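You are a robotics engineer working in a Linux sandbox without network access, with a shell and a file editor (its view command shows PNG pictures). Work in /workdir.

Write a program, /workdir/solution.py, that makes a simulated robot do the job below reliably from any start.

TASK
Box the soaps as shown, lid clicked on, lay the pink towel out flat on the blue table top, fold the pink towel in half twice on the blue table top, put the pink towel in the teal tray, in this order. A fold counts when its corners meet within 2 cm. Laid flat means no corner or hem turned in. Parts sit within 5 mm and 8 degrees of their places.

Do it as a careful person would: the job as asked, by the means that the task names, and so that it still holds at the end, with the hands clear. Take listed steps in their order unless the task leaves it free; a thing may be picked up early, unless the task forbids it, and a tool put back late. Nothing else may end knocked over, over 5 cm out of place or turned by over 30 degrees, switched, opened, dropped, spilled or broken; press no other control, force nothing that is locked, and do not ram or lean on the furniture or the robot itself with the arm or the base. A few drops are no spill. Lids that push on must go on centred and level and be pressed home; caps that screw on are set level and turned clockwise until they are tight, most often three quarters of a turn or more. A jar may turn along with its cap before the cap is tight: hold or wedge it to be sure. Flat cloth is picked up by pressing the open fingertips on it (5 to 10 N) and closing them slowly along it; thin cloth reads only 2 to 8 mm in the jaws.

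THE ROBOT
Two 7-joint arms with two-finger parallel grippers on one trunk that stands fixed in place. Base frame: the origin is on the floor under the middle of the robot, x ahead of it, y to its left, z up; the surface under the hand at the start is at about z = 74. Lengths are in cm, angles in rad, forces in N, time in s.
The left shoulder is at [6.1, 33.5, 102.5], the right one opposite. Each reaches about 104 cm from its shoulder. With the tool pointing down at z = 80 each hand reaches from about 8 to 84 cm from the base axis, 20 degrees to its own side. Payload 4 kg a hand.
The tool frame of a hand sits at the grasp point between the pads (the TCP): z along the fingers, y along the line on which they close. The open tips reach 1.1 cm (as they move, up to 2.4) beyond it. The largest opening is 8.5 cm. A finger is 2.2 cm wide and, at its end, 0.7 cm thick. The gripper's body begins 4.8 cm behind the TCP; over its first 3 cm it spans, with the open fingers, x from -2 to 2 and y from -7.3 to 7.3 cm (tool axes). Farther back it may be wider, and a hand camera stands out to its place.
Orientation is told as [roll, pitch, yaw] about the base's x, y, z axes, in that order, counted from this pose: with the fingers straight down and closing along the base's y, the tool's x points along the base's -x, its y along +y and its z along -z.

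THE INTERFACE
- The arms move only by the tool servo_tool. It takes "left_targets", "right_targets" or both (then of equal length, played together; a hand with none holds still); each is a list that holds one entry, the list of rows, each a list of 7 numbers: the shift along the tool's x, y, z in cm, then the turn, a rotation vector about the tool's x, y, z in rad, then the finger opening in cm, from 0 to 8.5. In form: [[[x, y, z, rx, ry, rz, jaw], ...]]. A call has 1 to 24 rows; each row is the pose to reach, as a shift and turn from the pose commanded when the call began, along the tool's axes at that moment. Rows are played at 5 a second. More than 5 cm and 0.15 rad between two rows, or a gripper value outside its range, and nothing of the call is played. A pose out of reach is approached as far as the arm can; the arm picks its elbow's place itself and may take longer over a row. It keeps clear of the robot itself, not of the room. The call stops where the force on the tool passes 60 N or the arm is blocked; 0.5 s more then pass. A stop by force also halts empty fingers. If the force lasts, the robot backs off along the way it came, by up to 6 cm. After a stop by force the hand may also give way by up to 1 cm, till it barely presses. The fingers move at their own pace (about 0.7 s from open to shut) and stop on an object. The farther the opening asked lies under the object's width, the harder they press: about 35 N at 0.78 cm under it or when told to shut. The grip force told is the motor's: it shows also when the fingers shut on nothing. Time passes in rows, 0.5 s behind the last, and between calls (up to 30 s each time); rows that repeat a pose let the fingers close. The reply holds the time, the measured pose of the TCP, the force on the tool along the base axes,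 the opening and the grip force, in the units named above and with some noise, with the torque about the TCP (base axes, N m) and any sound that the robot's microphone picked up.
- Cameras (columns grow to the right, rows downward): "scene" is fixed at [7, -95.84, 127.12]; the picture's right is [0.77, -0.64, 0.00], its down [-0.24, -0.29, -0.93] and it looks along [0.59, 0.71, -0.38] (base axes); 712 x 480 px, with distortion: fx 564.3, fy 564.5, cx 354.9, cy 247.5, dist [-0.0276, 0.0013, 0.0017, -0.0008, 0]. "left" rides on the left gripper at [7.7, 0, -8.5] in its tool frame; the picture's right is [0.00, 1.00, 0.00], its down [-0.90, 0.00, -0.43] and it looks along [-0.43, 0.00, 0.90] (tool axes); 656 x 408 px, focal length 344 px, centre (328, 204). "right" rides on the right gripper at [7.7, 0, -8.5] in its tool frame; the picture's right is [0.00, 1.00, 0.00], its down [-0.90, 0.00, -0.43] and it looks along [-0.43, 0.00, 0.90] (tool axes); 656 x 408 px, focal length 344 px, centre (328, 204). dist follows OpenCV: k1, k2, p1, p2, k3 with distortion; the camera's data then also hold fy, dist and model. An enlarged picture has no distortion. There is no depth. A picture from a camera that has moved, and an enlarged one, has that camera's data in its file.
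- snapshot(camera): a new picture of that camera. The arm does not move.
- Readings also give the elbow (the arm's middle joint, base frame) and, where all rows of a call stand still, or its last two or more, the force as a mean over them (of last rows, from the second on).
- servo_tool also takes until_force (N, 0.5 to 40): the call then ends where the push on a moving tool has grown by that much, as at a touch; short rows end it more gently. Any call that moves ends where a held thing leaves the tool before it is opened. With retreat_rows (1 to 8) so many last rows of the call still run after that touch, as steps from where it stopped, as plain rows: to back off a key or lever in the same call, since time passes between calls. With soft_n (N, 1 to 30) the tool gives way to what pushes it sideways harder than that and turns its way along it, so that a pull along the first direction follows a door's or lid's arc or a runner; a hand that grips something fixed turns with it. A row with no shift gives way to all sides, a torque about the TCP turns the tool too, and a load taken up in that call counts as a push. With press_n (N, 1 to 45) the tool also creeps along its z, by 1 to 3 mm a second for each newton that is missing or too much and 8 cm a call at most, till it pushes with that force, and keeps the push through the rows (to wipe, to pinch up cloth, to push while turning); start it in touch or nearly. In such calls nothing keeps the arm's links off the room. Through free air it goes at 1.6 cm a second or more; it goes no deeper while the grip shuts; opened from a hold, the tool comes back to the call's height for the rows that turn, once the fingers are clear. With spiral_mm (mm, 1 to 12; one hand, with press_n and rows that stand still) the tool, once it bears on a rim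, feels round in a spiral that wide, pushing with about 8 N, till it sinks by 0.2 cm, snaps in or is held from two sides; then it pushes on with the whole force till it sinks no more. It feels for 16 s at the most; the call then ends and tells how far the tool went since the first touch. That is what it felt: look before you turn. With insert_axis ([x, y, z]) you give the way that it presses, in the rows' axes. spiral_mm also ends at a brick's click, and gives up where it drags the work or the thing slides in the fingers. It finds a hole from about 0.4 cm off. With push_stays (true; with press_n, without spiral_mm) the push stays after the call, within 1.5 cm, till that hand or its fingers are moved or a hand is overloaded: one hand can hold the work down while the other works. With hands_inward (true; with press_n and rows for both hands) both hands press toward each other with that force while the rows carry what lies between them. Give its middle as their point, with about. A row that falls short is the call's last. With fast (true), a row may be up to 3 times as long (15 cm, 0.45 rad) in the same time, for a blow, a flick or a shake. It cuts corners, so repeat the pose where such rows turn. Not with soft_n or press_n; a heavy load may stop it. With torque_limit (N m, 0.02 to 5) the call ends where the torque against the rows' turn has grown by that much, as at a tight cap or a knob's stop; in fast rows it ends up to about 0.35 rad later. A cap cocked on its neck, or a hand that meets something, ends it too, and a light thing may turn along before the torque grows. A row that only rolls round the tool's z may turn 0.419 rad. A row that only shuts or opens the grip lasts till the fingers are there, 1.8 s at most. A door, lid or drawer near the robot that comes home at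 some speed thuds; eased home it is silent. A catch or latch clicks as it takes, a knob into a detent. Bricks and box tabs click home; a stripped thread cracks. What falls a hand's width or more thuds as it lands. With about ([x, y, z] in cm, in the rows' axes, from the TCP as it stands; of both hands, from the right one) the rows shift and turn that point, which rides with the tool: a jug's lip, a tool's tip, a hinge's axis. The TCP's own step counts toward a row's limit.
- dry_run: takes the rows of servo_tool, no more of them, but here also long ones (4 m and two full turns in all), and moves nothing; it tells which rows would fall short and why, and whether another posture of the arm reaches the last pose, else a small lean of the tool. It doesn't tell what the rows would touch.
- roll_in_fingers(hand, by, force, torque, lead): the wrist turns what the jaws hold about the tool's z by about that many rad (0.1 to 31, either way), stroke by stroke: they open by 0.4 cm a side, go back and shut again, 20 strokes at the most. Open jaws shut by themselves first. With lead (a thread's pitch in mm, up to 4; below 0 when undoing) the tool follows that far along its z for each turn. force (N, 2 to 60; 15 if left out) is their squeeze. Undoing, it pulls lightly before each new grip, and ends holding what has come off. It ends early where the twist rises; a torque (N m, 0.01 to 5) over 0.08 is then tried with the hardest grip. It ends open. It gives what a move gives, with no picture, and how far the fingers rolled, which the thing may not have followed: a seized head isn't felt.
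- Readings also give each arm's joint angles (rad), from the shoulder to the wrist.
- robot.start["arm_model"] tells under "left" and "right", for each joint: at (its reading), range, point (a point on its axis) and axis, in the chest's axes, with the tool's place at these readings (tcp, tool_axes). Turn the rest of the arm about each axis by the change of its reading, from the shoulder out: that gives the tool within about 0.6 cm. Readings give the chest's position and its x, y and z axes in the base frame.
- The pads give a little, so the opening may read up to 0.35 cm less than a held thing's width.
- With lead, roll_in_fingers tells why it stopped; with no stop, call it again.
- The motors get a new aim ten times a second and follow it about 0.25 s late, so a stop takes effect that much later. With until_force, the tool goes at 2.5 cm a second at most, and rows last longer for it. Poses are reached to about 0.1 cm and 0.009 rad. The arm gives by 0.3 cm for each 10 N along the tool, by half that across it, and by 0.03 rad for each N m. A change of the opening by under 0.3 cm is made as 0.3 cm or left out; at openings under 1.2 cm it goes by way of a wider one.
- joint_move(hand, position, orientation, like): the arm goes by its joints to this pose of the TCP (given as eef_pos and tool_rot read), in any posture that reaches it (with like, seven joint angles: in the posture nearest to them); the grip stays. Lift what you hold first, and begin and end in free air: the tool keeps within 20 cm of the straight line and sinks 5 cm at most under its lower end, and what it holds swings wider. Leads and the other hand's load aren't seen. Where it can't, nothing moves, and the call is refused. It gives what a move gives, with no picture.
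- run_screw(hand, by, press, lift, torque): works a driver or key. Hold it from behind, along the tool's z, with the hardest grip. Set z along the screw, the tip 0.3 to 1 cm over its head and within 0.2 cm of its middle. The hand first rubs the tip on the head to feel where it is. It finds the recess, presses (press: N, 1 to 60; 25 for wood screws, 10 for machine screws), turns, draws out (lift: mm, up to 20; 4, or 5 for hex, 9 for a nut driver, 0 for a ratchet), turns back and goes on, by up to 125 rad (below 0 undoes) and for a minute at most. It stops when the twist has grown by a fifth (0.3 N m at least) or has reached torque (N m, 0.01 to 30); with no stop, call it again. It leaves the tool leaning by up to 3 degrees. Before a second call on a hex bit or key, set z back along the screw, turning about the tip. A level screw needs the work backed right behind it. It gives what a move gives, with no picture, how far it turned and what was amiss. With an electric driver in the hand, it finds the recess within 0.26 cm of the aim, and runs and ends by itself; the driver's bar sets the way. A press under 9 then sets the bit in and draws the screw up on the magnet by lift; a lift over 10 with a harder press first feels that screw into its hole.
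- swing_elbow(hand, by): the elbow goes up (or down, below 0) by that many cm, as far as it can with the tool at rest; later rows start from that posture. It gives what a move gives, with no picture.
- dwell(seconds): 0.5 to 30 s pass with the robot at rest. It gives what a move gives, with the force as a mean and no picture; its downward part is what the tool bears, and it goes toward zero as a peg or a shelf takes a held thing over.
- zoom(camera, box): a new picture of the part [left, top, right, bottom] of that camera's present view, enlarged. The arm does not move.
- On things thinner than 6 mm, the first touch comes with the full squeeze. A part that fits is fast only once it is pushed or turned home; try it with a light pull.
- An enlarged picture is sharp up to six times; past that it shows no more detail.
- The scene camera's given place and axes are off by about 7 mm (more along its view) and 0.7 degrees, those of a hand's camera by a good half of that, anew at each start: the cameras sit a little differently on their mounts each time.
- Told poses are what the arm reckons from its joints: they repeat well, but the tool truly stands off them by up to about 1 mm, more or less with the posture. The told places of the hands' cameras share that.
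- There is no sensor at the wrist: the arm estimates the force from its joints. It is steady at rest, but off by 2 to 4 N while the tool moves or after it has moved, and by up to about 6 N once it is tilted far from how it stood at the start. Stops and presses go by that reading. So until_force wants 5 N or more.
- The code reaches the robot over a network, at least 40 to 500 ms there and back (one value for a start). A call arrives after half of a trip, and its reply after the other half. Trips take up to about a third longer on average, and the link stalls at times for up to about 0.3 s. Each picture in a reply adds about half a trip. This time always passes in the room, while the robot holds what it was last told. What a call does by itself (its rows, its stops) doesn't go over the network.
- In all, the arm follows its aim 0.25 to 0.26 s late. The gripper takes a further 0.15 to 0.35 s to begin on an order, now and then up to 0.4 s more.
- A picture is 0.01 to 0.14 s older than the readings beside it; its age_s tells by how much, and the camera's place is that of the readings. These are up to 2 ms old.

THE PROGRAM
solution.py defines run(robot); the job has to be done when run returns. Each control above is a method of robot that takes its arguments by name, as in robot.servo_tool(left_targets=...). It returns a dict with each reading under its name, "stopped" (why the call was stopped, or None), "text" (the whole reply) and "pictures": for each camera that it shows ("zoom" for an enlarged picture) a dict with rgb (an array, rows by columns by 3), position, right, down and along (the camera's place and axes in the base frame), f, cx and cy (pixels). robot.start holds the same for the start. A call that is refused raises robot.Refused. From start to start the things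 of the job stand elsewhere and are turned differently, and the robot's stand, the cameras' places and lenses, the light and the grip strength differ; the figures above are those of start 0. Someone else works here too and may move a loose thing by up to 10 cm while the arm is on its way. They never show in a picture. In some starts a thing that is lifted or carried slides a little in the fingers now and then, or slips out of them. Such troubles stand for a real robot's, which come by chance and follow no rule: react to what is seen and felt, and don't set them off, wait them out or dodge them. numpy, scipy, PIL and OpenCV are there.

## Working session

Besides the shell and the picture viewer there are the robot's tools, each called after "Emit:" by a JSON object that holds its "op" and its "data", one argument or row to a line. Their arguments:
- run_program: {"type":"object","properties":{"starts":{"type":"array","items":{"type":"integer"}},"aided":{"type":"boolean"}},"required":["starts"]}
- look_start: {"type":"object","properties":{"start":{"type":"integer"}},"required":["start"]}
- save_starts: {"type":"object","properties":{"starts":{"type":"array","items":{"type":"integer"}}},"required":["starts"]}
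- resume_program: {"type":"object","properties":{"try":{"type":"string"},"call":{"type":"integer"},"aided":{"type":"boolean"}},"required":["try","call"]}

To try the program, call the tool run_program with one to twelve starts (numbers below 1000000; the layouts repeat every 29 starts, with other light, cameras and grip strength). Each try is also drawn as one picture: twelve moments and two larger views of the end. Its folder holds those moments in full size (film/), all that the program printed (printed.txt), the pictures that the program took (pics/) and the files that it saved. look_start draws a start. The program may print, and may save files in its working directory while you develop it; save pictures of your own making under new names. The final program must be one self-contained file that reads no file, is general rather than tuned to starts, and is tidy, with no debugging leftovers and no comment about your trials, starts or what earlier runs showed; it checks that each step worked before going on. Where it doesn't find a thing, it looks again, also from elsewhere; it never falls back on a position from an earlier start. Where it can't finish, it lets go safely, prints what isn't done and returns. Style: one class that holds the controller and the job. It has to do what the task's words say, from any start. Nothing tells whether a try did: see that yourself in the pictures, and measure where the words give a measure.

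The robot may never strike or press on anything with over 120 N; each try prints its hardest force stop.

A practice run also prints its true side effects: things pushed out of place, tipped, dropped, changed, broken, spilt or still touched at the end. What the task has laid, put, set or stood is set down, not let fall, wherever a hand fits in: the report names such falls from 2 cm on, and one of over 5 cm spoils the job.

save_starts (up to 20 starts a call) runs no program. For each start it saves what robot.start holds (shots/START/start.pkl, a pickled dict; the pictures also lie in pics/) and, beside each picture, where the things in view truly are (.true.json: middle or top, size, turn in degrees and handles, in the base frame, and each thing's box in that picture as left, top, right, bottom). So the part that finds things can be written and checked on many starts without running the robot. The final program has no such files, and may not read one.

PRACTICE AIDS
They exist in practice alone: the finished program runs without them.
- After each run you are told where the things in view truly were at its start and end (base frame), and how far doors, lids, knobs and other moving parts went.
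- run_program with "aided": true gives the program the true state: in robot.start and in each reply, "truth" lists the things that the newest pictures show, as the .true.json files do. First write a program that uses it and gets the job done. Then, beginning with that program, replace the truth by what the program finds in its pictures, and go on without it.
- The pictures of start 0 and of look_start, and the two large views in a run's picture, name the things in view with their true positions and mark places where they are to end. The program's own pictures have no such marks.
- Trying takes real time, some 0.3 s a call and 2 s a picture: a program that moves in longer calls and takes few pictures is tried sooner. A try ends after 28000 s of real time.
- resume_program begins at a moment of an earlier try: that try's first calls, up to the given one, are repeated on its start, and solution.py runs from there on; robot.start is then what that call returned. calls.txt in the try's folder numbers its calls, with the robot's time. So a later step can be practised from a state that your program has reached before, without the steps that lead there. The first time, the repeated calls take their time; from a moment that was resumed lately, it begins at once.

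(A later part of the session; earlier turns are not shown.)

```bash
cd /workdir && ls && wc -l src/*.py
```

```text
__pycache__
bak
dev
last.sh
lg.sh
mk.sh
pics
runs
shots
solution.py
src
start0
tmp
tools_mont.py
v.sh
   27 src/a_head.py
   40 src/b1_geom.py
  105 src/b2_shapes.py
  173 src/c_motion.py
  213 src/d_vision.py
   86 src/e_survey.py
  372 src/f_soap.py
   93 src/g_towel_eye.py
  198 src/h_towel.py
   33 src/i_fold.py
   66 src/j_tray.py
 1406 total
```

```bash
cd /workdir && cat src/a_head.py src/b1_geom.py src/c_motion.py
```

```text
"""Box the soaps, then spread the towel, fold it twice and put it in the tray.

Lengths are in cm, angles in rad, places in the robot's base frame. A hand's pose is
[x, y, z, yaw, lean x, lean y, jaw]: yaw is pi with the camera on the far side, and the
lean is the way the fingers point off the vertical. A thing's place is [x, y, yaw].
"""
import itertools
import math
from types import SimpleNamespace as Record

import cv2
import numpy as np
from scipy import ndimage
from scipy.optimize import least_squares
from scipy.spatial import KDTree
from scipy.spatial.transform import Rotation

PI = math.pi
HANDS = ("left", "right")
SIDE = {"left": 1.0, "right": -1.0}
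POINTING_DOWN = np.diag([-1.0, 1.0, -1.0])
UPRIGHT = (0.0, 0.0)

TABLE = 74.0
WRIST = 31.0        # from the TCP back to the middle of the wrist
REACH = 71.5        # from the shoulder to the wrist, short of a straight elbow
OPEN = 8.5


def unit(vector):
    vector = np.asarray(vector, float)
    return vector / max(np.linalg.norm(vector), 1e-9)


def heading(angle):
    return np.array([np.cos(angle), np.sin(angle)])


def bearing(vector):
    return np.arctan2(vector[1], vector[0])


def leftward(vector):
    return np.array([-vector[1], vector[0]])


def nearest(angle, reference, period=2 * PI):
    """The angle, changed by whole periods to lie nearest to the reference."""
    return (angle - reference + period / 2) % period - period / 2 + reference


def turn(*vector):
    return Rotation.from_rotvec(vector).as_matrix()


def tool_axes(yaw, lean=UPRIGHT):
    return turn(lean[1], -lean[0], 0) @ turn(0, 0, yaw) @ POINTING_DOWN


def yaw_and_lean(axes):
    lean = unit(axes[:2, 2]) * math.acos(min(1.0, -axes[2, 2]))
    return bearing((turn(lean[1], -lean[0], 0).T @ axes @ POINTING_DOWN)[:2, 0]), lean


def largest(mask):
    labels = ndimage.label(mask)[0]
    return labels == np.bincount(labels[mask]).argmax() if mask.any() else mask


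class SoapAndTowelJob:
    def __init__(self, robot):
        self.robot = robot
        self.reading = dict(robot.start)
        self.jaw = {hand: OPEN for hand in HANDS}
        chest = np.array(robot.start["chest position"])
        self.cast, self.stalk = {}, {}
        self.mount = {hand: np.zeros(6) for hand in HANDS}
        self.sounds = ""
        self.table = self.leaflet = self.dish = self.tray = None
        self.loose, self.seated = [], []
        self.held = self.grip = self.grip_seen = self.view = None
        self.lane = 4.0     # the y of the towel's middle when it is laid out
        self.cloth = self.clutter = np.zeros((0, 2))
        self.shoulder = {hand: chest + [6.1, 33.3 * SIDE[hand], 0] for hand in HANDS}

    # ------------------------------------------------------------------ arms

    def call(self, control, **arguments):
        reply = getattr(self.robot, control)(**arguments)
        self.reading.update(reply)
        return reply

    def position(self, hand):
        return np.array(self.reading[hand + "_eef_pos"], float)

    def axes(self, hand):
        return Rotation.from_euler("xyz", self.reading[hand + "_tool_rot"]).as_matrix() @ POINTING_DOWN

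    def tool(self, hand):
        return frame(self.position(hand), self.axes(hand))

    def width(self, hand):
        return self.reading[hand + "_gripper_width"]

    def easy_yaw(self, hand, point):
        """The yaw that leaves the last joint in the middle of its range."""
        return PI + bearing(np.asarray(point[:2]) - self.shoulder[hand][:2])

    def pose(self, hand):
        position, (yaw, lean) = self.position(hand), yaw_and_lean(self.axes(hand))
        wound = self.easy_yaw(hand, position) - SIDE[hand] * self.reading[hand + "_joint angles"][6]
        return np.array([*position, nearest(yaw, wound), *lean, self.jaw[hand]])

    def reaches(self, hand, point, lean=UPRIGHT):
        wrist = np.asarray(point) - WRIST * tool_axes(0, lean)[:, 2]
        return np.linalg.norm(wrist - self.shoulder[hand]) <= REACH

    def lean_to_reach(self, hand, point):
        """The least outward lean with which the hand gets there."""
        outward = unit((np.asarray(point) - self.shoulder[hand])[:2])
        return next((outward * lean for lean in np.arange(0, 0.9, 0.05) if self.reaches(hand, point, outward * lean)),
                    outward * 0.9)

    def move(self, ways, pace=4.0, rows=1, rest=0, **options):
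        """Leads the hands through their waypoints together; tells whether they got to the end.

        A waypoint may give "at" or "by", "yaw", "lean" and "jaw"; the rest stays as it is.
        """
        stops = {hand: [self.pose(hand)] for hand in ways}
        for hand, way in ways.items():
            for waypoint in way:
                pose = stops[hand][-1].copy()
                pose[:3] = waypoint.get("at", pose[:3] + waypoint.get("by", 0.0))
                if "yaw" in waypoint:
                    pose[3] = nearest(waypoint["yaw"], self.easy_yaw(hand, pose))
                pose[4:6] = waypoint.get("lean", pose[4:6])
                pose[6] = self.jaw[hand] = float(np.clip(waypoint.get("jaw", pose[6]), 0, OPEN))
                stops[hand].append(pose)
        stops = np.array(list(stops.values()))
        track = []
        for start, end in zip(stops.swapaxes(0, 1), stops.swapaxes(0, 1)[1:]):
            change = end - start
            shift = np.linalg.norm(change[:, :3], axis=1).max()
            twist = (abs(change[:, 3]) + np.linalg.norm(change[:, 4:6], axis=1)).max()
            count = max(rows, math.ceil(shift / pace), math.ceil(twist / 0.13))
            track += [start + change * k / count for k in range(1, count + 1)]
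        track += [track[-1]] * rest
        for first in range(0, len(track), 24):
            targets = {hand + "_targets": [[self.row(hand, poses[k]) for poses in track[first:first + 24]]]
                       for k, hand in enumerate(ways)}
            reply = self.call("servo_tool", **targets, **options)
            self.sounds += str(reply.get("heard") or "")
            if reply["stopped"] or any("out of reach" in key for key in reply):
                return False
        return True

    def row(self, hand, pose):
        back = self.axes(hand).T
        twist = Rotation.from_matrix(back @ tool_axes(pose[3], pose[4:6])).as_rotvec()
        shift = back @ (pose[:3] - self.position(hand))
        return [float(value) for value in (*shift, *twist, np.clip(pose[6], 0, OPEN))]

    def go(self, hand, *way, **options):
        return self.move({hand: way}, **options)

    def settle_posture(self, hand, point, yaw=PI, lean=UPRIGHT):
        """Goes to a pose high in free air by the joints, into the posture with the elbow on top."""
        pan = self.easy_yaw(hand, point) - PI
        roll = nearest(yaw, pan + PI) - pan - PI
        like = [-SIDE[hand] * pan, 0.3, 0.0, 1.7, 0.0, 1.1, -SIDE[hand] * roll]
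        orientation = Rotation.from_matrix(tool_axes(yaw, lean) @ POINTING_DOWN).as_euler("xyz")
        try:
            self.call("joint_move", hand=hand, position=[float(value) for value in point],
                      orientation=orientation.tolist(), like=[float(value) for value in like])
        except self.robot.Refused:
            self.go(hand, dict(at=point, yaw=yaw, lean=lean))

    def is_wound_up(self, hand):
        angles = self.reading[hand + "_joint angles"]
        return abs(angles[2]) > 1.5 or abs(angles[4]) > 1.7

    def rise(self, hand, height):
        if self.position(hand)[2] < height - 0.3:
            point = [*self.position(hand)[:2], height]
            lean = self.pose(hand)[4:6]
            self.go(hand, dict(at=point, lean=lean if self.reaches(hand, point, lean) else self.lean_to_reach(hand, point)))

    def stand_by(self, hand):
        """Takes the empty hand out of the way, to its own side."""
        self.rise(hand, 86)
        point = [46, 38 * SIDE[hand], 99]
        self.travel(hand, point, PI, jaw=OPEN)
        if self.is_wound_up(hand):
            self.settle_posture(hand, point)

    # ------------------------------------------------------------------ room to move

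    def room(self, points, besides=(), cloth=True):
        """From these points to the nearest thing on the table."""
        points = np.asarray(points, float)
        slope = math.atan2(*LEAFLET_HULL[2, ::2])
        card = self.leaflet @ nudge([0, 0, 0, 0, slope, 0]) @ nudge([6, 0, 14.9, 0, 0, 0])
        gaps = [box_distance(card, [6, 21, 14.9], points)]
        for thing in self.loose + [self.dish, self.tray]:
            if thing is not None and not any(thing is other for other in (self.held, *besides)):
                size = KINDS[thing.kind].size + [0, 0, 1.2 * (thing.kind == "dish")]
                gaps.append(box_distance(thing.frame @ nudge([0, 0, size[2] / 2, 0, 0, 0]), size / 2, points))
        for spots, height, margin in [(self.clutter, 3.8, 0.0)] + [(self.cloth, 4.5, 0.6)] * cloth:
            if len(spots):
                across = KDTree(spots).query(points[:, :2])[0]
                gaps.append(np.hypot(across, np.maximum(points[:, 2] - TABLE - height, 0)) - margin)
        return np.min(gaps, axis=0)

    def hand_room(self, point, yaw, lean, jaw, **ignored):
        balls = np.vstack([HAND_BALLS, np.pad(np.concatenate(fingers(jaw)), ((0, 0), (0, 1)))])
        tool = frame(point, tool_axes(yaw, lean))
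        return (self.room(carry(tool, balls[:, :3]), **ignored) - balls[:, 3]).min()

    def travel(self, hand, point, yaw, lean=UPRIGHT, jaw=None, besides=(), **options):
        """Goes to a pose by the first of a few ways that keeps the hand clear."""
        start = self.pose(hand)
        goal = np.array([*point, nearest(yaw, self.easy_yaw(hand, point)), *lean, start[6] if jaw is None else jaw])
        inward = [-12, 0, 0, 0, 0, 0, 0]
        ways = [[goal], [np.r_[goal[:3], start[3], goal[4:]], goal], [np.r_[start[:3], goal[3], start[4:]], goal],
                [start + inward, goal], [goal + inward, goal], [start + inward, goal + inward, goal]]

        def room(way):
            poses = np.concatenate([np.linspace(a, b, 9)[1:] for a, b in zip([start] + way, way)])
            return min([self.hand_room(pose[:3], pose[3], pose[4:6], pose[6], besides=besides, cloth=False)
                        for pose in poses[:-1]] + [1.5])

        way = ways[0] if room(ways[0]) >= 1.5 else max(ways, key=room)
        return self.go(hand, *[dict(at=pose[:3], yaw=pose[3], lean=pose[4:6], jaw=pose[6]) for pose in way], **options)

    def overlook(self, hand, point, height=104.0, lean=0.42):
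        """A view from above, with this point on the table in the part that the fingers leave free."""
        place = [min(point[0] - (0.27 + lean - 0.42) * (height - 63), self.table.near + 26), point[1], height]
        self.rise(hand, 86)
        self.travel(hand, place, PI, (lean, 0), OPEN)
        return self.look(hand)
```

```bash
cd /workdir && cat src/b2_shapes.py src/d_vision.py src/e_survey.py
```

```text
def frame(position, axes):
    matrix = np.eye(4)
    matrix[:3, :3], matrix[:3, 3] = axes, position
    return matrix


def lying(point, yaw, height=TABLE):
    """The frame of a thing that stands level, with its foot at this height."""
    return frame([point[0], point[1], height], turn(0, 0, yaw))


def shifted(matrix, step):
    return frame([step[0], step[1], 0], np.eye(3)) @ matrix


def raised(matrix, height):
    return frame([*matrix[:2, 3], height], matrix[:3, :3])


def nudge(change):
    return frame(change[:3], turn(*change[3:]))


def carry(matrix, points):
    return np.asarray(points, float) @ matrix[:3, :3].T + matrix[:3, 3]


def yaw_of(matrix):
    return bearing(matrix[:2, 0])


def box_distance(box, half, points):
    """From these points to the box with this middle frame; below zero inside it."""
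    beyond = abs(carry(np.linalg.inv(box), points)) - half
    return np.linalg.norm(np.maximum(beyond, 0), axis=-1) + np.minimum(beyond.max(axis=-1), 0)


def block(length, width, foot, top, radius=0.0, upright_edges_only=False):
    """Points whose hull is a box with rounded edges."""
    rounding = radius * np.array([1, 1, not upright_edges_only])
    half = np.array([length, width, top - foot]) / 2 - rounding
    bulges = np.array([unit(way) for way in itertools.product((0, 1), repeat=3) if any(way)]) * rounding
    points = [np.array(signs) * (half + bulges) for signs in itertools.product((-1, 1), repeat=3)]
    return np.unique(np.concatenate(points) + [0, 0, (foot + top) / 2], axis=0)


def tip_length(jaw):
    """How far the fingertips reach beyond the TCP at this opening."""
    return 2.4 - 1.3 * (max(jaw, 0.0) / OPEN) ** 2.3


def fingers(jaw):
    """The pads and the links behind them, as convex pieces in the tool's frame."""
    face, tip = jaw / 2, tip_length(jaw)
    pad = [(1.1, face, tip), (1.1, face + 0.7, tip), (1.1, face, tip - 3.8), (1.1, face + 1.1, tip - 3.8)]
    link = [(1.4, face, tip - 3.5), (1.4, face + 1.4, tip - 3.5), (1.9, face, tip - 4.8),
            (1.4, face + 3.1, tip - 4.8), (1.4, 6.9, -7.0), (1.9, 1.0, -7.0)]
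    return [np.concatenate([np.array(piece) * [front, side, 1] for front in (-1, 1)])
            for piece in (pad, link) for side in (-1, 1)]


def kind(colour, size, *pieces):
    return Record(colour=colour, size=np.array(size), pieces=pieces)


KINDS = {
    "dish": kind("yellow", (14.4, 5.8, 2.2), block(14.4, 5.8, 0, 1.2, 0.05), block(13.7, 5.12, 1.2, 2.2)),
    "lid": kind("yellow", (14.4, 5.8, 2.8), block(14.4, 5.8, 0, 2.8, 0.2)),
    "box": kind("yellow", (14.4, 5.8, 4.0), block(14.4, 5.8, 0, 4.0, 0.2)),
    "grid": kind("white", (13.0, 4.4, 2.8), block(13.0, 4.2, 0.35, 0.5), block(0.3, 4.4, 0.5, 2.8)),
    "soap": kind("green", (5.8, 4.1, 2.5), block(5.75, 4.05, 0, 2.5, 0.55)),
    "tray": kind("teal", (22.0, 26.0, 3.5), block(21.9, 25.9, 0, 3.5, 1.7, True)),
}
# The leaflet's frame is in the middle of its foot, with x to the back: the card's corners, then its base's.
LEAFLET_HULL = np.array([[x, y, z] for x, z in ((0, 0), (13.5, 26.5), (19.3, 0)) for y in (-21.0, 21.0)])

# The hand behind its fingers, as balls in the tool's frame: x, y, z, radius.
HAND_BALLS = np.array([[0, 0, -10, 4.2], [0, 0, -15, 4.7], [0, 0, -21, 4.7], [0, 0, -28, 5.2], [8.3, 0, -9.7, 2.3],
                       [6, 2.8, -16, 2.4], [6, -2.8, -16, 2.4], [-5, 0, -10.5, 2.4]])
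# How each part is held: the tool's yaw on it, the fingertips' height over its foot, its width there, and the
# openings to come at it, to hold it and to let it go.
GRIPS = {
    "grid": Record(yaw=PI / 2, tips=1.2, width=0.3, wide=3.0, tight=0.0, loose=2.0),
    "soap": Record(yaw=0.0, tips=0.9, width=4.05, wide=6.4, tight=3.2, loose=5.2),
    "lid": Record(yaw=0.0, tips=1.0, width=5.75, wide=8.2, tight=5.0, loose=7.6),
    "box": Record(yaw=0.0, tips=1.8, width=5.75, wide=8.2, tight=5.0, loose=7.6),
}
# Where the parts' feet sit in the dish's frame.
GRID_SEAT, SOAP_SEATS, LID_SEAT = (0, 0, 0.4), ((3.3, 0, 0.9), (-3.3, 0, 0.9)), (0, 0, 1.2)
TOWEL = (37.5, 29.2)
OVERHANG = 4.0      # of the folded towel over the table's edge, for a finger to get under it
TRAY_FLOOR = TABLE + 0.4
HOVER = 83.5        # of the TCP, for a close look
CARRY = 4.1         # of a carried part's foot over the table

# Hues (degrees) of log(red / green), log(blue / green), once the table top has TABLE_TINT.
TABLE_TINT = np.array([-0.18, 0.0, 0.16])
HUES = {"pink": (-15, 70), "blue": (105, 162), "teal": (162, 203), "green": (203, 257), "yellow": (257, 320)}
SHADED = {"yellow": "green", "green": "teal"}    # upright sides take on the table's blue
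CELL = 0.25                                 # of the maps that pictures are turned into
ON_TABLE = np.array([3, 3, 0, 0, 0, 0.5])   # how far a fit may shift and turn a thing, in its own axes
ASKEW = np.array([2, 2, 1.5, 0.2, 0.2, 0.3])
MOUNT_SLACK = np.array([0.4, 0.4, 0.4, 0.007, 0.007, 0.007])

    # ------------------------------------------------------------------ pictures

    def look(self, hand):
        return self.develop(hand, self.call("snapshot", camera=hand)["pictures"][hand])

    def develop(self, hand, picture):
        """A view: the picture, balanced on the table's colour, with a mask for each colour."""
        rgb = picture["rgb"].astype(np.float32) + 3
        smooth = cv2.GaussianBlur(rgb, (0, 0), 0.9)
        tint = np.log(smooth / smooth[..., 1:2])
        blueness = tint[..., 2] - tint[..., 0]
        table = (blueness > 0.15) & (tint[..., 2] > -0.4 * tint[..., 0] - 0.02) & (tint[..., 0] < -0.04)
        table &= smooth[..., 1] > 45
        axes = np.array([picture[way] for way in ("right", "down", "along")]).T
        if hand not in self.cast:
            self.cast[hand] = np.median(tint[table], axis=0) - TABLE_TINT
            self.stalk[hand] = (picture["position"] - self.position(hand)) @ axes
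        tint -= self.cast[hand]
        hue = (np.degrees(np.arctan2(tint[..., 2], tint[..., 0])) + 30) % 360 - 30
        strength = np.hypot(tint[..., 0], tint[..., 2])
        masks = {colour: (hue > low) & (hue <= high) & (strength > 0.12) & (smooth.max(axis=2) > 21)
                 for colour, (low, high) in HUES.items()}
        level = np.median(smooth[..., 1][masks["blue"]]) if masks["blue"].sum() > 3000 else 100.0
        share, light = (cv2.blur(masks["blue"] * value, (91, 91)) for value in (np.float32(1), smooth[..., 1]))
        shaded = 1.15 * (light + 0.02 * level) / (share + 0.02)
        masks["white"] = (strength <= 0.12) & (smooth[..., 1] > np.minimum(1.05 * level, shaded))
        view = Record(hand=hand, rgb=rgb * np.exp(-self.cast[hand]).astype(np.float32) / level, masks=masks,
                      told=frame(self.position(hand) + axes @ self.stalk[hand], axes),
                      focal=picture["f"], centre=np.array([picture["cx"], picture["cy"]]),
                      hidden=np.zeros(rgb.shape[:2], np.uint8))
        for piece in fingers(self.width(hand)):
            self.hide(view, carry(self.tool(hand), piece), 0.3)
        view.bare = view.hidden.copy()
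        if self.leaflet is not None:
            self.hide(view, carry(self.leaflet, LEAFLET_HULL), 0.5)
        return view

    def hide(self, view, points, margin):
        """Marks the hull of these points as a part of the view that tells nothing."""
        points = (points[:, None] + margin * np.vstack([np.eye(3), -np.eye(3)])).reshape(-1, 3)
        pixels = np.clip(self.project(view, points), -9000, 9000).astype(np.int32)
        cv2.fillConvexPoly(view.hidden, cv2.convexHull(pixels), 1)

    def camera(self, view):
        return view.told @ nudge(self.mount[view.hand])

    def project(self, view, points):
        camera = self.camera(view)
        seen = (np.asarray(points, float) - camera[:3, 3]) @ camera[:3, :3]
        return view.centre + view.focal * seen[..., :2] / np.maximum(seen[..., 2:], 0.5)

    def unproject(self, view, pixels, height):
        camera = self.camera(view)
        slopes = (np.asarray(pixels, float) - view.centre) / view.focal
        rays = np.concatenate([slopes, np.ones_like(slopes[..., :1])], axis=-1) @ camera[:3, :3].T
        return camera[:3, 3] + rays * (height - camera[2, 3]) / rays[..., 2:]

    @staticmethod
    def sample(image, pixels, outside=0.0):
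        pixels = pixels.astype(np.float32)
        return cv2.remap(image.astype(np.float32), pixels[..., 0], pixels[..., 1], cv2.INTER_LINEAR,
                         borderValue=outside)

    @staticmethod
    def cells(low, high, height):
        x, y = np.meshgrid(np.arange(low[0], high[0], CELL), np.arange(low[1], high[1], CELL), indexing="ij")
        return np.stack([x, y, np.full_like(x, height)], axis=-1)

    def vote(self, views, colours, cells):
        """For each cell: 1 where the views show one of these colours, -1 where another, 0 where none sees it."""
        total, count = 0.0, 0.0
        for view in views:
            pixels = self.project(view, cells)
            seen = self.sample(view.hidden, pixels, 1.0) < 0.5
            mask = sum((view.masks[colour] for colour in colours), np.zeros(view.hidden.shape, bool))
            total = total + seen * (2 * self.sample(mask, pixels) - 1)
            count = count + seen
        return total / np.maximum(count, 1)

    # ------------------------------------------------------------------ rigid things

    def outline(self, view, thing, reach):
        """Points on the thing's expected outline, and where the picture has that edge near them."""
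        model = KINDS[thing.kind]
        hulls = []
        for piece in model.pieces:
            pixels = self.project(view, carry(thing.frame, piece)).astype(np.float32)
            order = cv2.convexHull(pixels, returnPoints=False)[:, 0]
            hulls.append((piece[order], pixels[order]))
        points, normals = [np.zeros((0, 3))], [np.zeros((0, 2))]
        for corners, pixels in hulls:
            for k in range(len(corners)):
                side = pixels[k] - pixels[k - 1]
                count = min(int(np.linalg.norm(side) / 4), 60)
                shares = (np.arange(count)[:, None] + 0.5) / max(count, 1)
                points.append(corners[k - 1] + shares * (corners[k] - corners[k - 1]))
                normals.append(np.tile(-leftward(unit(side)), (count, 1)))
        points, normals = np.concatenate(points), np.concatenate(normals)
        pixels = self.project(view, carry(thing.frame, points))
        outer = [all(cv2.pointPolygonTest(hull, tuple(map(float, pixel)), False) < 0 for _, hull in hulls)
                 for pixel in pixels + 1.5 * normals]
        points, normals, pixels = points[outer], normals[outer], pixels[outer]
        if not len(points):
            return Record(points=points, normals=normals, pixels=pixels, visible=0, total=1)
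        steps = np.arange(-reach - 3, reach + 3.1, 0.5)
        probes = pixels[:, None] + steps[None, :, None] * normals[:, None]
        inside = self.sample(view.masks[model.colour] | view.masks[SHADED.get(model.colour, model.colour)], probes) > 0.5
        hidden = self.sample(view.hidden, probes, 1.0) > 0.2
        leaves = inside[:, :-5] & ~(inside | hidden)[:, 1:-4] & ~(inside | hidden)[:, 5:]
        leaves[:, :5] = False
        last = leaves.shape[1] - 1 - np.argmax(leaves[:, ::-1], axis=1)
        colours, each = self.sample(view.rgb, probes), np.arange(len(probes))
        inner, outer = (colours[each[:, None], np.clip(last[:, None] + span, 0, len(steps) - 1)].mean(axis=1)
                        for span in (np.arange(-6, -2), np.arange(3, 7)))
        # Shadows change the background's brightness, so that part of the contrast counts less.
        shade = ((inner - outer) * outer).sum(axis=1) / np.maximum((outer ** 2).sum(axis=1), 1e-6)
        contrast = inner - outer * (1 + 0.8 * shade[:, None])
        drop = np.maximum(-np.diff((colours * contrast[:, None]).sum(axis=2), axis=1), 0) ** 2
        drop *= abs(np.arange(drop.shape[1]) - last[:, None]) <= 4
        offsets = (drop * (steps[:-1] + 0.25)).sum(axis=1) / np.maximum(drop.sum(axis=1), 1e-14)
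        found = leaves.any(axis=1)
        return Record(points=points[found], normals=normals[found], total=len(points),
                      pixels=(pixels + offsets[:, None] * normals)[found],
                      visible=int((found | ~hidden[:, len(steps) // 2]).sum()))

    def fit(self, views, things, slack=ON_TABLE, reaches=(10, 5, 3, 2), tolerance=1.0, calibrate=None):
        """Moves the things, and if asked that hand's camera mount, till their outlines lie on the edges.

        Each thing is told which share of its visible outline matches, and which share is visible.
        """
        free = slack > 0
        starts = [thing.frame.copy() for thing in things]
        spread = np.concatenate([np.tile(slack[free], len(things)), MOUNT_SLACK if calibrate else []])
        guess = np.zeros(len(spread))
        if calibrate:
            guess[-6:] = self.mount[calibrate] / MOUNT_SLACK

        def misfit(values):
            changes = values * spread
            for k, thing in enumerate(things):
                change = np.zeros(6)
                change[free] = changes[k * free.sum():(k + 1) * free.sum()]
                thing.frame = starts[k] @ nudge(change)
            if calibrate:
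                self.mount[calibrate] = changes[-6:]
            gaps = [((self.project(view, carry(thing.frame, edge.points)) - edge.pixels) * edge.normals).sum(axis=1)
                    for view, thing, edge in edges]
            return np.concatenate(gaps + [values])

        def soften(squares):
            scale = np.full(len(squares), (reach / 4) ** 2)
            scale[len(squares) - len(spread):] = 1e4
            ratio = 1 + squares / scale
            return np.array([scale * np.log(ratio), 1 / ratio, np.zeros_like(ratio)])

        for reach in reaches:
            edges = [(view, thing, self.outline(view, thing, reach)) for view in views for thing in things]
            guess = least_squares(misfit, guess, loss=soften, max_nfev=12, xtol=1e-3).x
            misfit(guess)
        for thing in things:
            scales = [view.focal / np.linalg.norm((view.told - thing.frame)[:3, 3]) for view in views]
            own = [self.outline(view, thing, tolerance + 0.07 * scale) for view, scale in zip(views, scales)]
            visible = sum(edge.visible for edge in own)
            thing.match = sum(len(edge.points) for edge in own) / max(visible, 1)
            thing.visible = visible / sum(edge.total for edge in own)

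    def spot(self, views, name, count, around=None):
        """Up to so many things of this kind, on the whole table or around a point, the clearest first."""
        model = KINDS[name]
        low, high = (self.table.near - 3, self.table.right), (self.table.near + 64, self.table.left + 3)
        if around is not None:
            low, high = np.maximum(low, around[:2] - 28), np.minimum(high, around[:2] + 28)
        cells = self.cells(low, high, TABLE + (0.5 if name == "grid" else 0.6 * model.size[2]))
        colours = ("yellow", "white", "green") if name == "dish" else (model.colour,)
        votes = self.vote(views, colours, cells).astype(np.float32)
        if name == "grid":
            votes = cv2.morphologyEx(votes, cv2.MORPH_CLOSE, np.ones((5, 5)))
        span = int((np.hypot(*model.size[:2]) / 2 + 1.5) / CELL)
        offsets = np.mgrid[-span:span + 1, -span:span + 1].transpose(1, 2, 0) * CELL
        yaws, scores = np.arange(0, PI, PI / 24), []
        for yaw in yaws:
            beyond = (abs(offsets @ turn(0, 0, yaw)[:2, :2]) - model.size[:2] / 2).max(axis=-1)
            core, ring = beyond < 0, (beyond > 0.3) & (beyond < 1.3)
            pattern = (core / core.sum() - 0.7 * ring / ring.sum()).astype(np.float32)
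            scores.append(cv2.filter2D(votes, -1, pattern, borderType=cv2.BORDER_CONSTANT))
        best, turned, things = np.max(scores, axis=0), np.argmax(scores, axis=0), []
        for _ in range(count + 3):
            peak = np.unravel_index(np.argmax(best), best.shape)
            if best[peak] < 0.55 or len(things) == count:
                break
            thing = Record(kind=name, frame=lying(cells[peak], yaws[turned[peak]]))
            best[(abs(carry(np.linalg.inv(thing.frame), cells)[..., :2]) < model.size[:2] / 2 + 1.5).all(axis=-1)] = 0
            rivals = [thing] + [Record(kind=name, frame=thing.frame @ nudge([0, 0, 0, 0, 0, PI / 2]))] * (name == "tray")
            for rival in rivals:
                self.fit(views, [rival], reaches=(24, 14, 8, 5) if name == "tray" else (14, 8, 5), tolerance=3.5)
            thing = max(rivals, key=lambda rival: rival.match)
            if thing.match > 0.4 and (name not in ("dish", "lid") or self.dish_or_lid(views, thing) == name):
                things.append(thing)
        return things

    def dish_or_lid(self, views, thing):
        """From above, the dish shows the lines of its rim, while the lid is smooth."""
        across, along = np.meshgrid(np.linspace(-2.45, 2.45, 50), np.linspace(-5, 5, 30))
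        top = np.stack([along, across, np.full_like(along, KINDS[thing.kind].size[2])], axis=-1)
        steps = []
        for view in views:
            pixels = self.project(view, carry(thing.frame, top))
            rows = (self.sample(view.hidden, pixels, 1.0) < 0.5).all(axis=1)
            if rows.sum() >= 10:
                profile = np.log(self.sample(view.rgb[..., 1], pixels[rows])).mean(axis=0)
                steps.append(abs(profile[4:] - 2 * profile[2:-2] + profile[:-4]).max())
        return None if not steps else "dish" if np.percentile(steps, 30) > 0.12 else "lid"

    # ------------------------------------------------------------------ survey

    def survey(self):
        """Finds everything on the table, and from the same views how the cameras truly sit on the hands."""
        stations = [((37, 24, 104), PI, 0.42), ((50, 29, 102), 1.5 * PI, 0), ((50, 21, 102), 0.5 * PI, 0),
                    ((60, 24, 107), PI, 0.55)]
        views = {hand: [] for hand in HANDS}
        self.leaflet = None
        for number, ((x, y, z), yaw, lean) in enumerate(stations):
            ways = {hand: [dict(at=[x, y * SIDE[hand], z], yaw=yaw * SIDE[hand], lean=(lean, 0), jaw=OPEN)]
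                    for hand in HANDS}
            if number == 0:
                for hand in HANDS:
                    self.settle_posture(hand, [44, 26 * SIDE[hand], 104])
            self.move(ways)
            for hand in HANDS:
                views[hand].append(self.look(hand))
        self.study(views["left"], views["right"])

    def study(self, left, right):
        self.find_table(left + right)
        far = [left[-1], right[-1]]
        self.find_leaflet(far)
        for view in left + right:
            self.hide(view, carry(self.leaflet, LEAFLET_HULL), 0.8)
        self.find_parts(left)
        trays = self.spot(right, "tray", 1)
        if self.dish is None or not trays:
            raise RuntimeError("the soap dish or the tray is not to be seen")
        self.tray = trays[0]
        self.fit(left, self.loose + [self.dish], reaches=(14, 10, 6, 3, 2), calibrate="left")
        self.fit(right, trays, reaches=(14, 10, 6, 3, 2), calibrate="right")
        self.find_table(left + right)
        self.find_leaflet(far)
        self.map_cloth(left + right)

    def find_table(self, views):
        cells = self.cells((15, -85), (70, 85), TABLE)
        top = largest(ndimage.binary_opening(self.vote(views, ["blue", "teal", "pink", "yellow", "green"], cells) > 0.2, iterations=2))
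        if not top.any():
            raise RuntimeError("the blue table top is not to be seen")
        x, y = np.where(top, cells[..., 0], np.nan), np.where(top, cells[..., 1], np.nan)
        rows, columns = top.any(axis=1), top.any(axis=0)
        self.table = Record(near=np.percentile(np.nanmin(x[:, columns], axis=0), 30),
                            left=np.percentile(np.nanmax(y[rows], axis=1), 70),
                            right=np.percentile(np.nanmin(y[rows], axis=1), 30))

    def find_leaflet(self, views):
        """Its foot is the long straight front of the largest white patch."""
        views = [Record(**dict(vars(view), hidden=view.bare)) for view in views]
        cells = self.cells((self.table.near + 20, self.table.right), (self.table.near + 60, self.table.left), TABLE)
        paper = largest(ndimage.binary_opening(self.vote(views, ["white", "yellow", "green"], cells) > -0.1, iterations=2)
                        & (self.vote(views, [], cells) < 0))
        first, columns = paper.argmax(axis=0), np.arange(paper.shape[1])
        margin = ndimage.binary_dilation(self.vote(views, ["white"], cells) > -0.1, iterations=1)
        front = cells[first, columns, :2][paper.any(axis=0) & margin[first, columns]]
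        if len(front) < 60:
            raise RuntimeError("the leaflet is not to be seen")
        lines = [(yaw, abs((front - point) @ heading(yaw)) < 0.6)
                 for yaw in np.arange(-0.6, 0.6, 0.015) for point in front[::8]]
        yaw, on_line = max(lines, key=lambda line: line[1].sum())
        self.leaflet = lying(front[on_line][[0, -1]].mean(axis=0), yaw)

    def check_leaflet(self):
        """The leaflet may have been moved, and it is the one tall thing that the hands come near."""
        self.find_leaflet([self.overlook("left", (self.table.near + 38, max(self.leaflet[1, 3], 0) + 4), 107, 0.55)])

    def find_parts(self, views):
        """Notes the dish and the parts that do not sit in it."""
        self.dish = next(iter(self.spot(views, "dish", 1)), self.dish)
        parts = [part for name, count in (("grid", 1), ("soap", 2), ("lid", 1)) for part in self.spot(views, name, count)]
        self.loose = [part for part in parts if self.dish is None or not any(
            part.kind == name and np.linalg.norm(carry(self.dish.frame, seat)[:2] - part.frame[:2, 3]) < 2
            for name, seat in self.seated)]

    def map_cloth(self, views):
        cells = self.cells((self.table.near, self.table.right), (self.table.near + 55, self.table.left), TABLE + 1.5)[::4, ::4]
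        self.cloth = cells[self.vote(views, ["pink"], cells) > 0.1, :2]

    def views_round(self):
        return [self.overlook("left", (self.table.near + 14, 28)), self.overlook("left", (self.table.near + 42, 22), 107, 0.55)]

    def look_round(self):
        """Looks for the parts anew, from above."""
        self.keeping_ends(self.find_parts, self.views_round())
```

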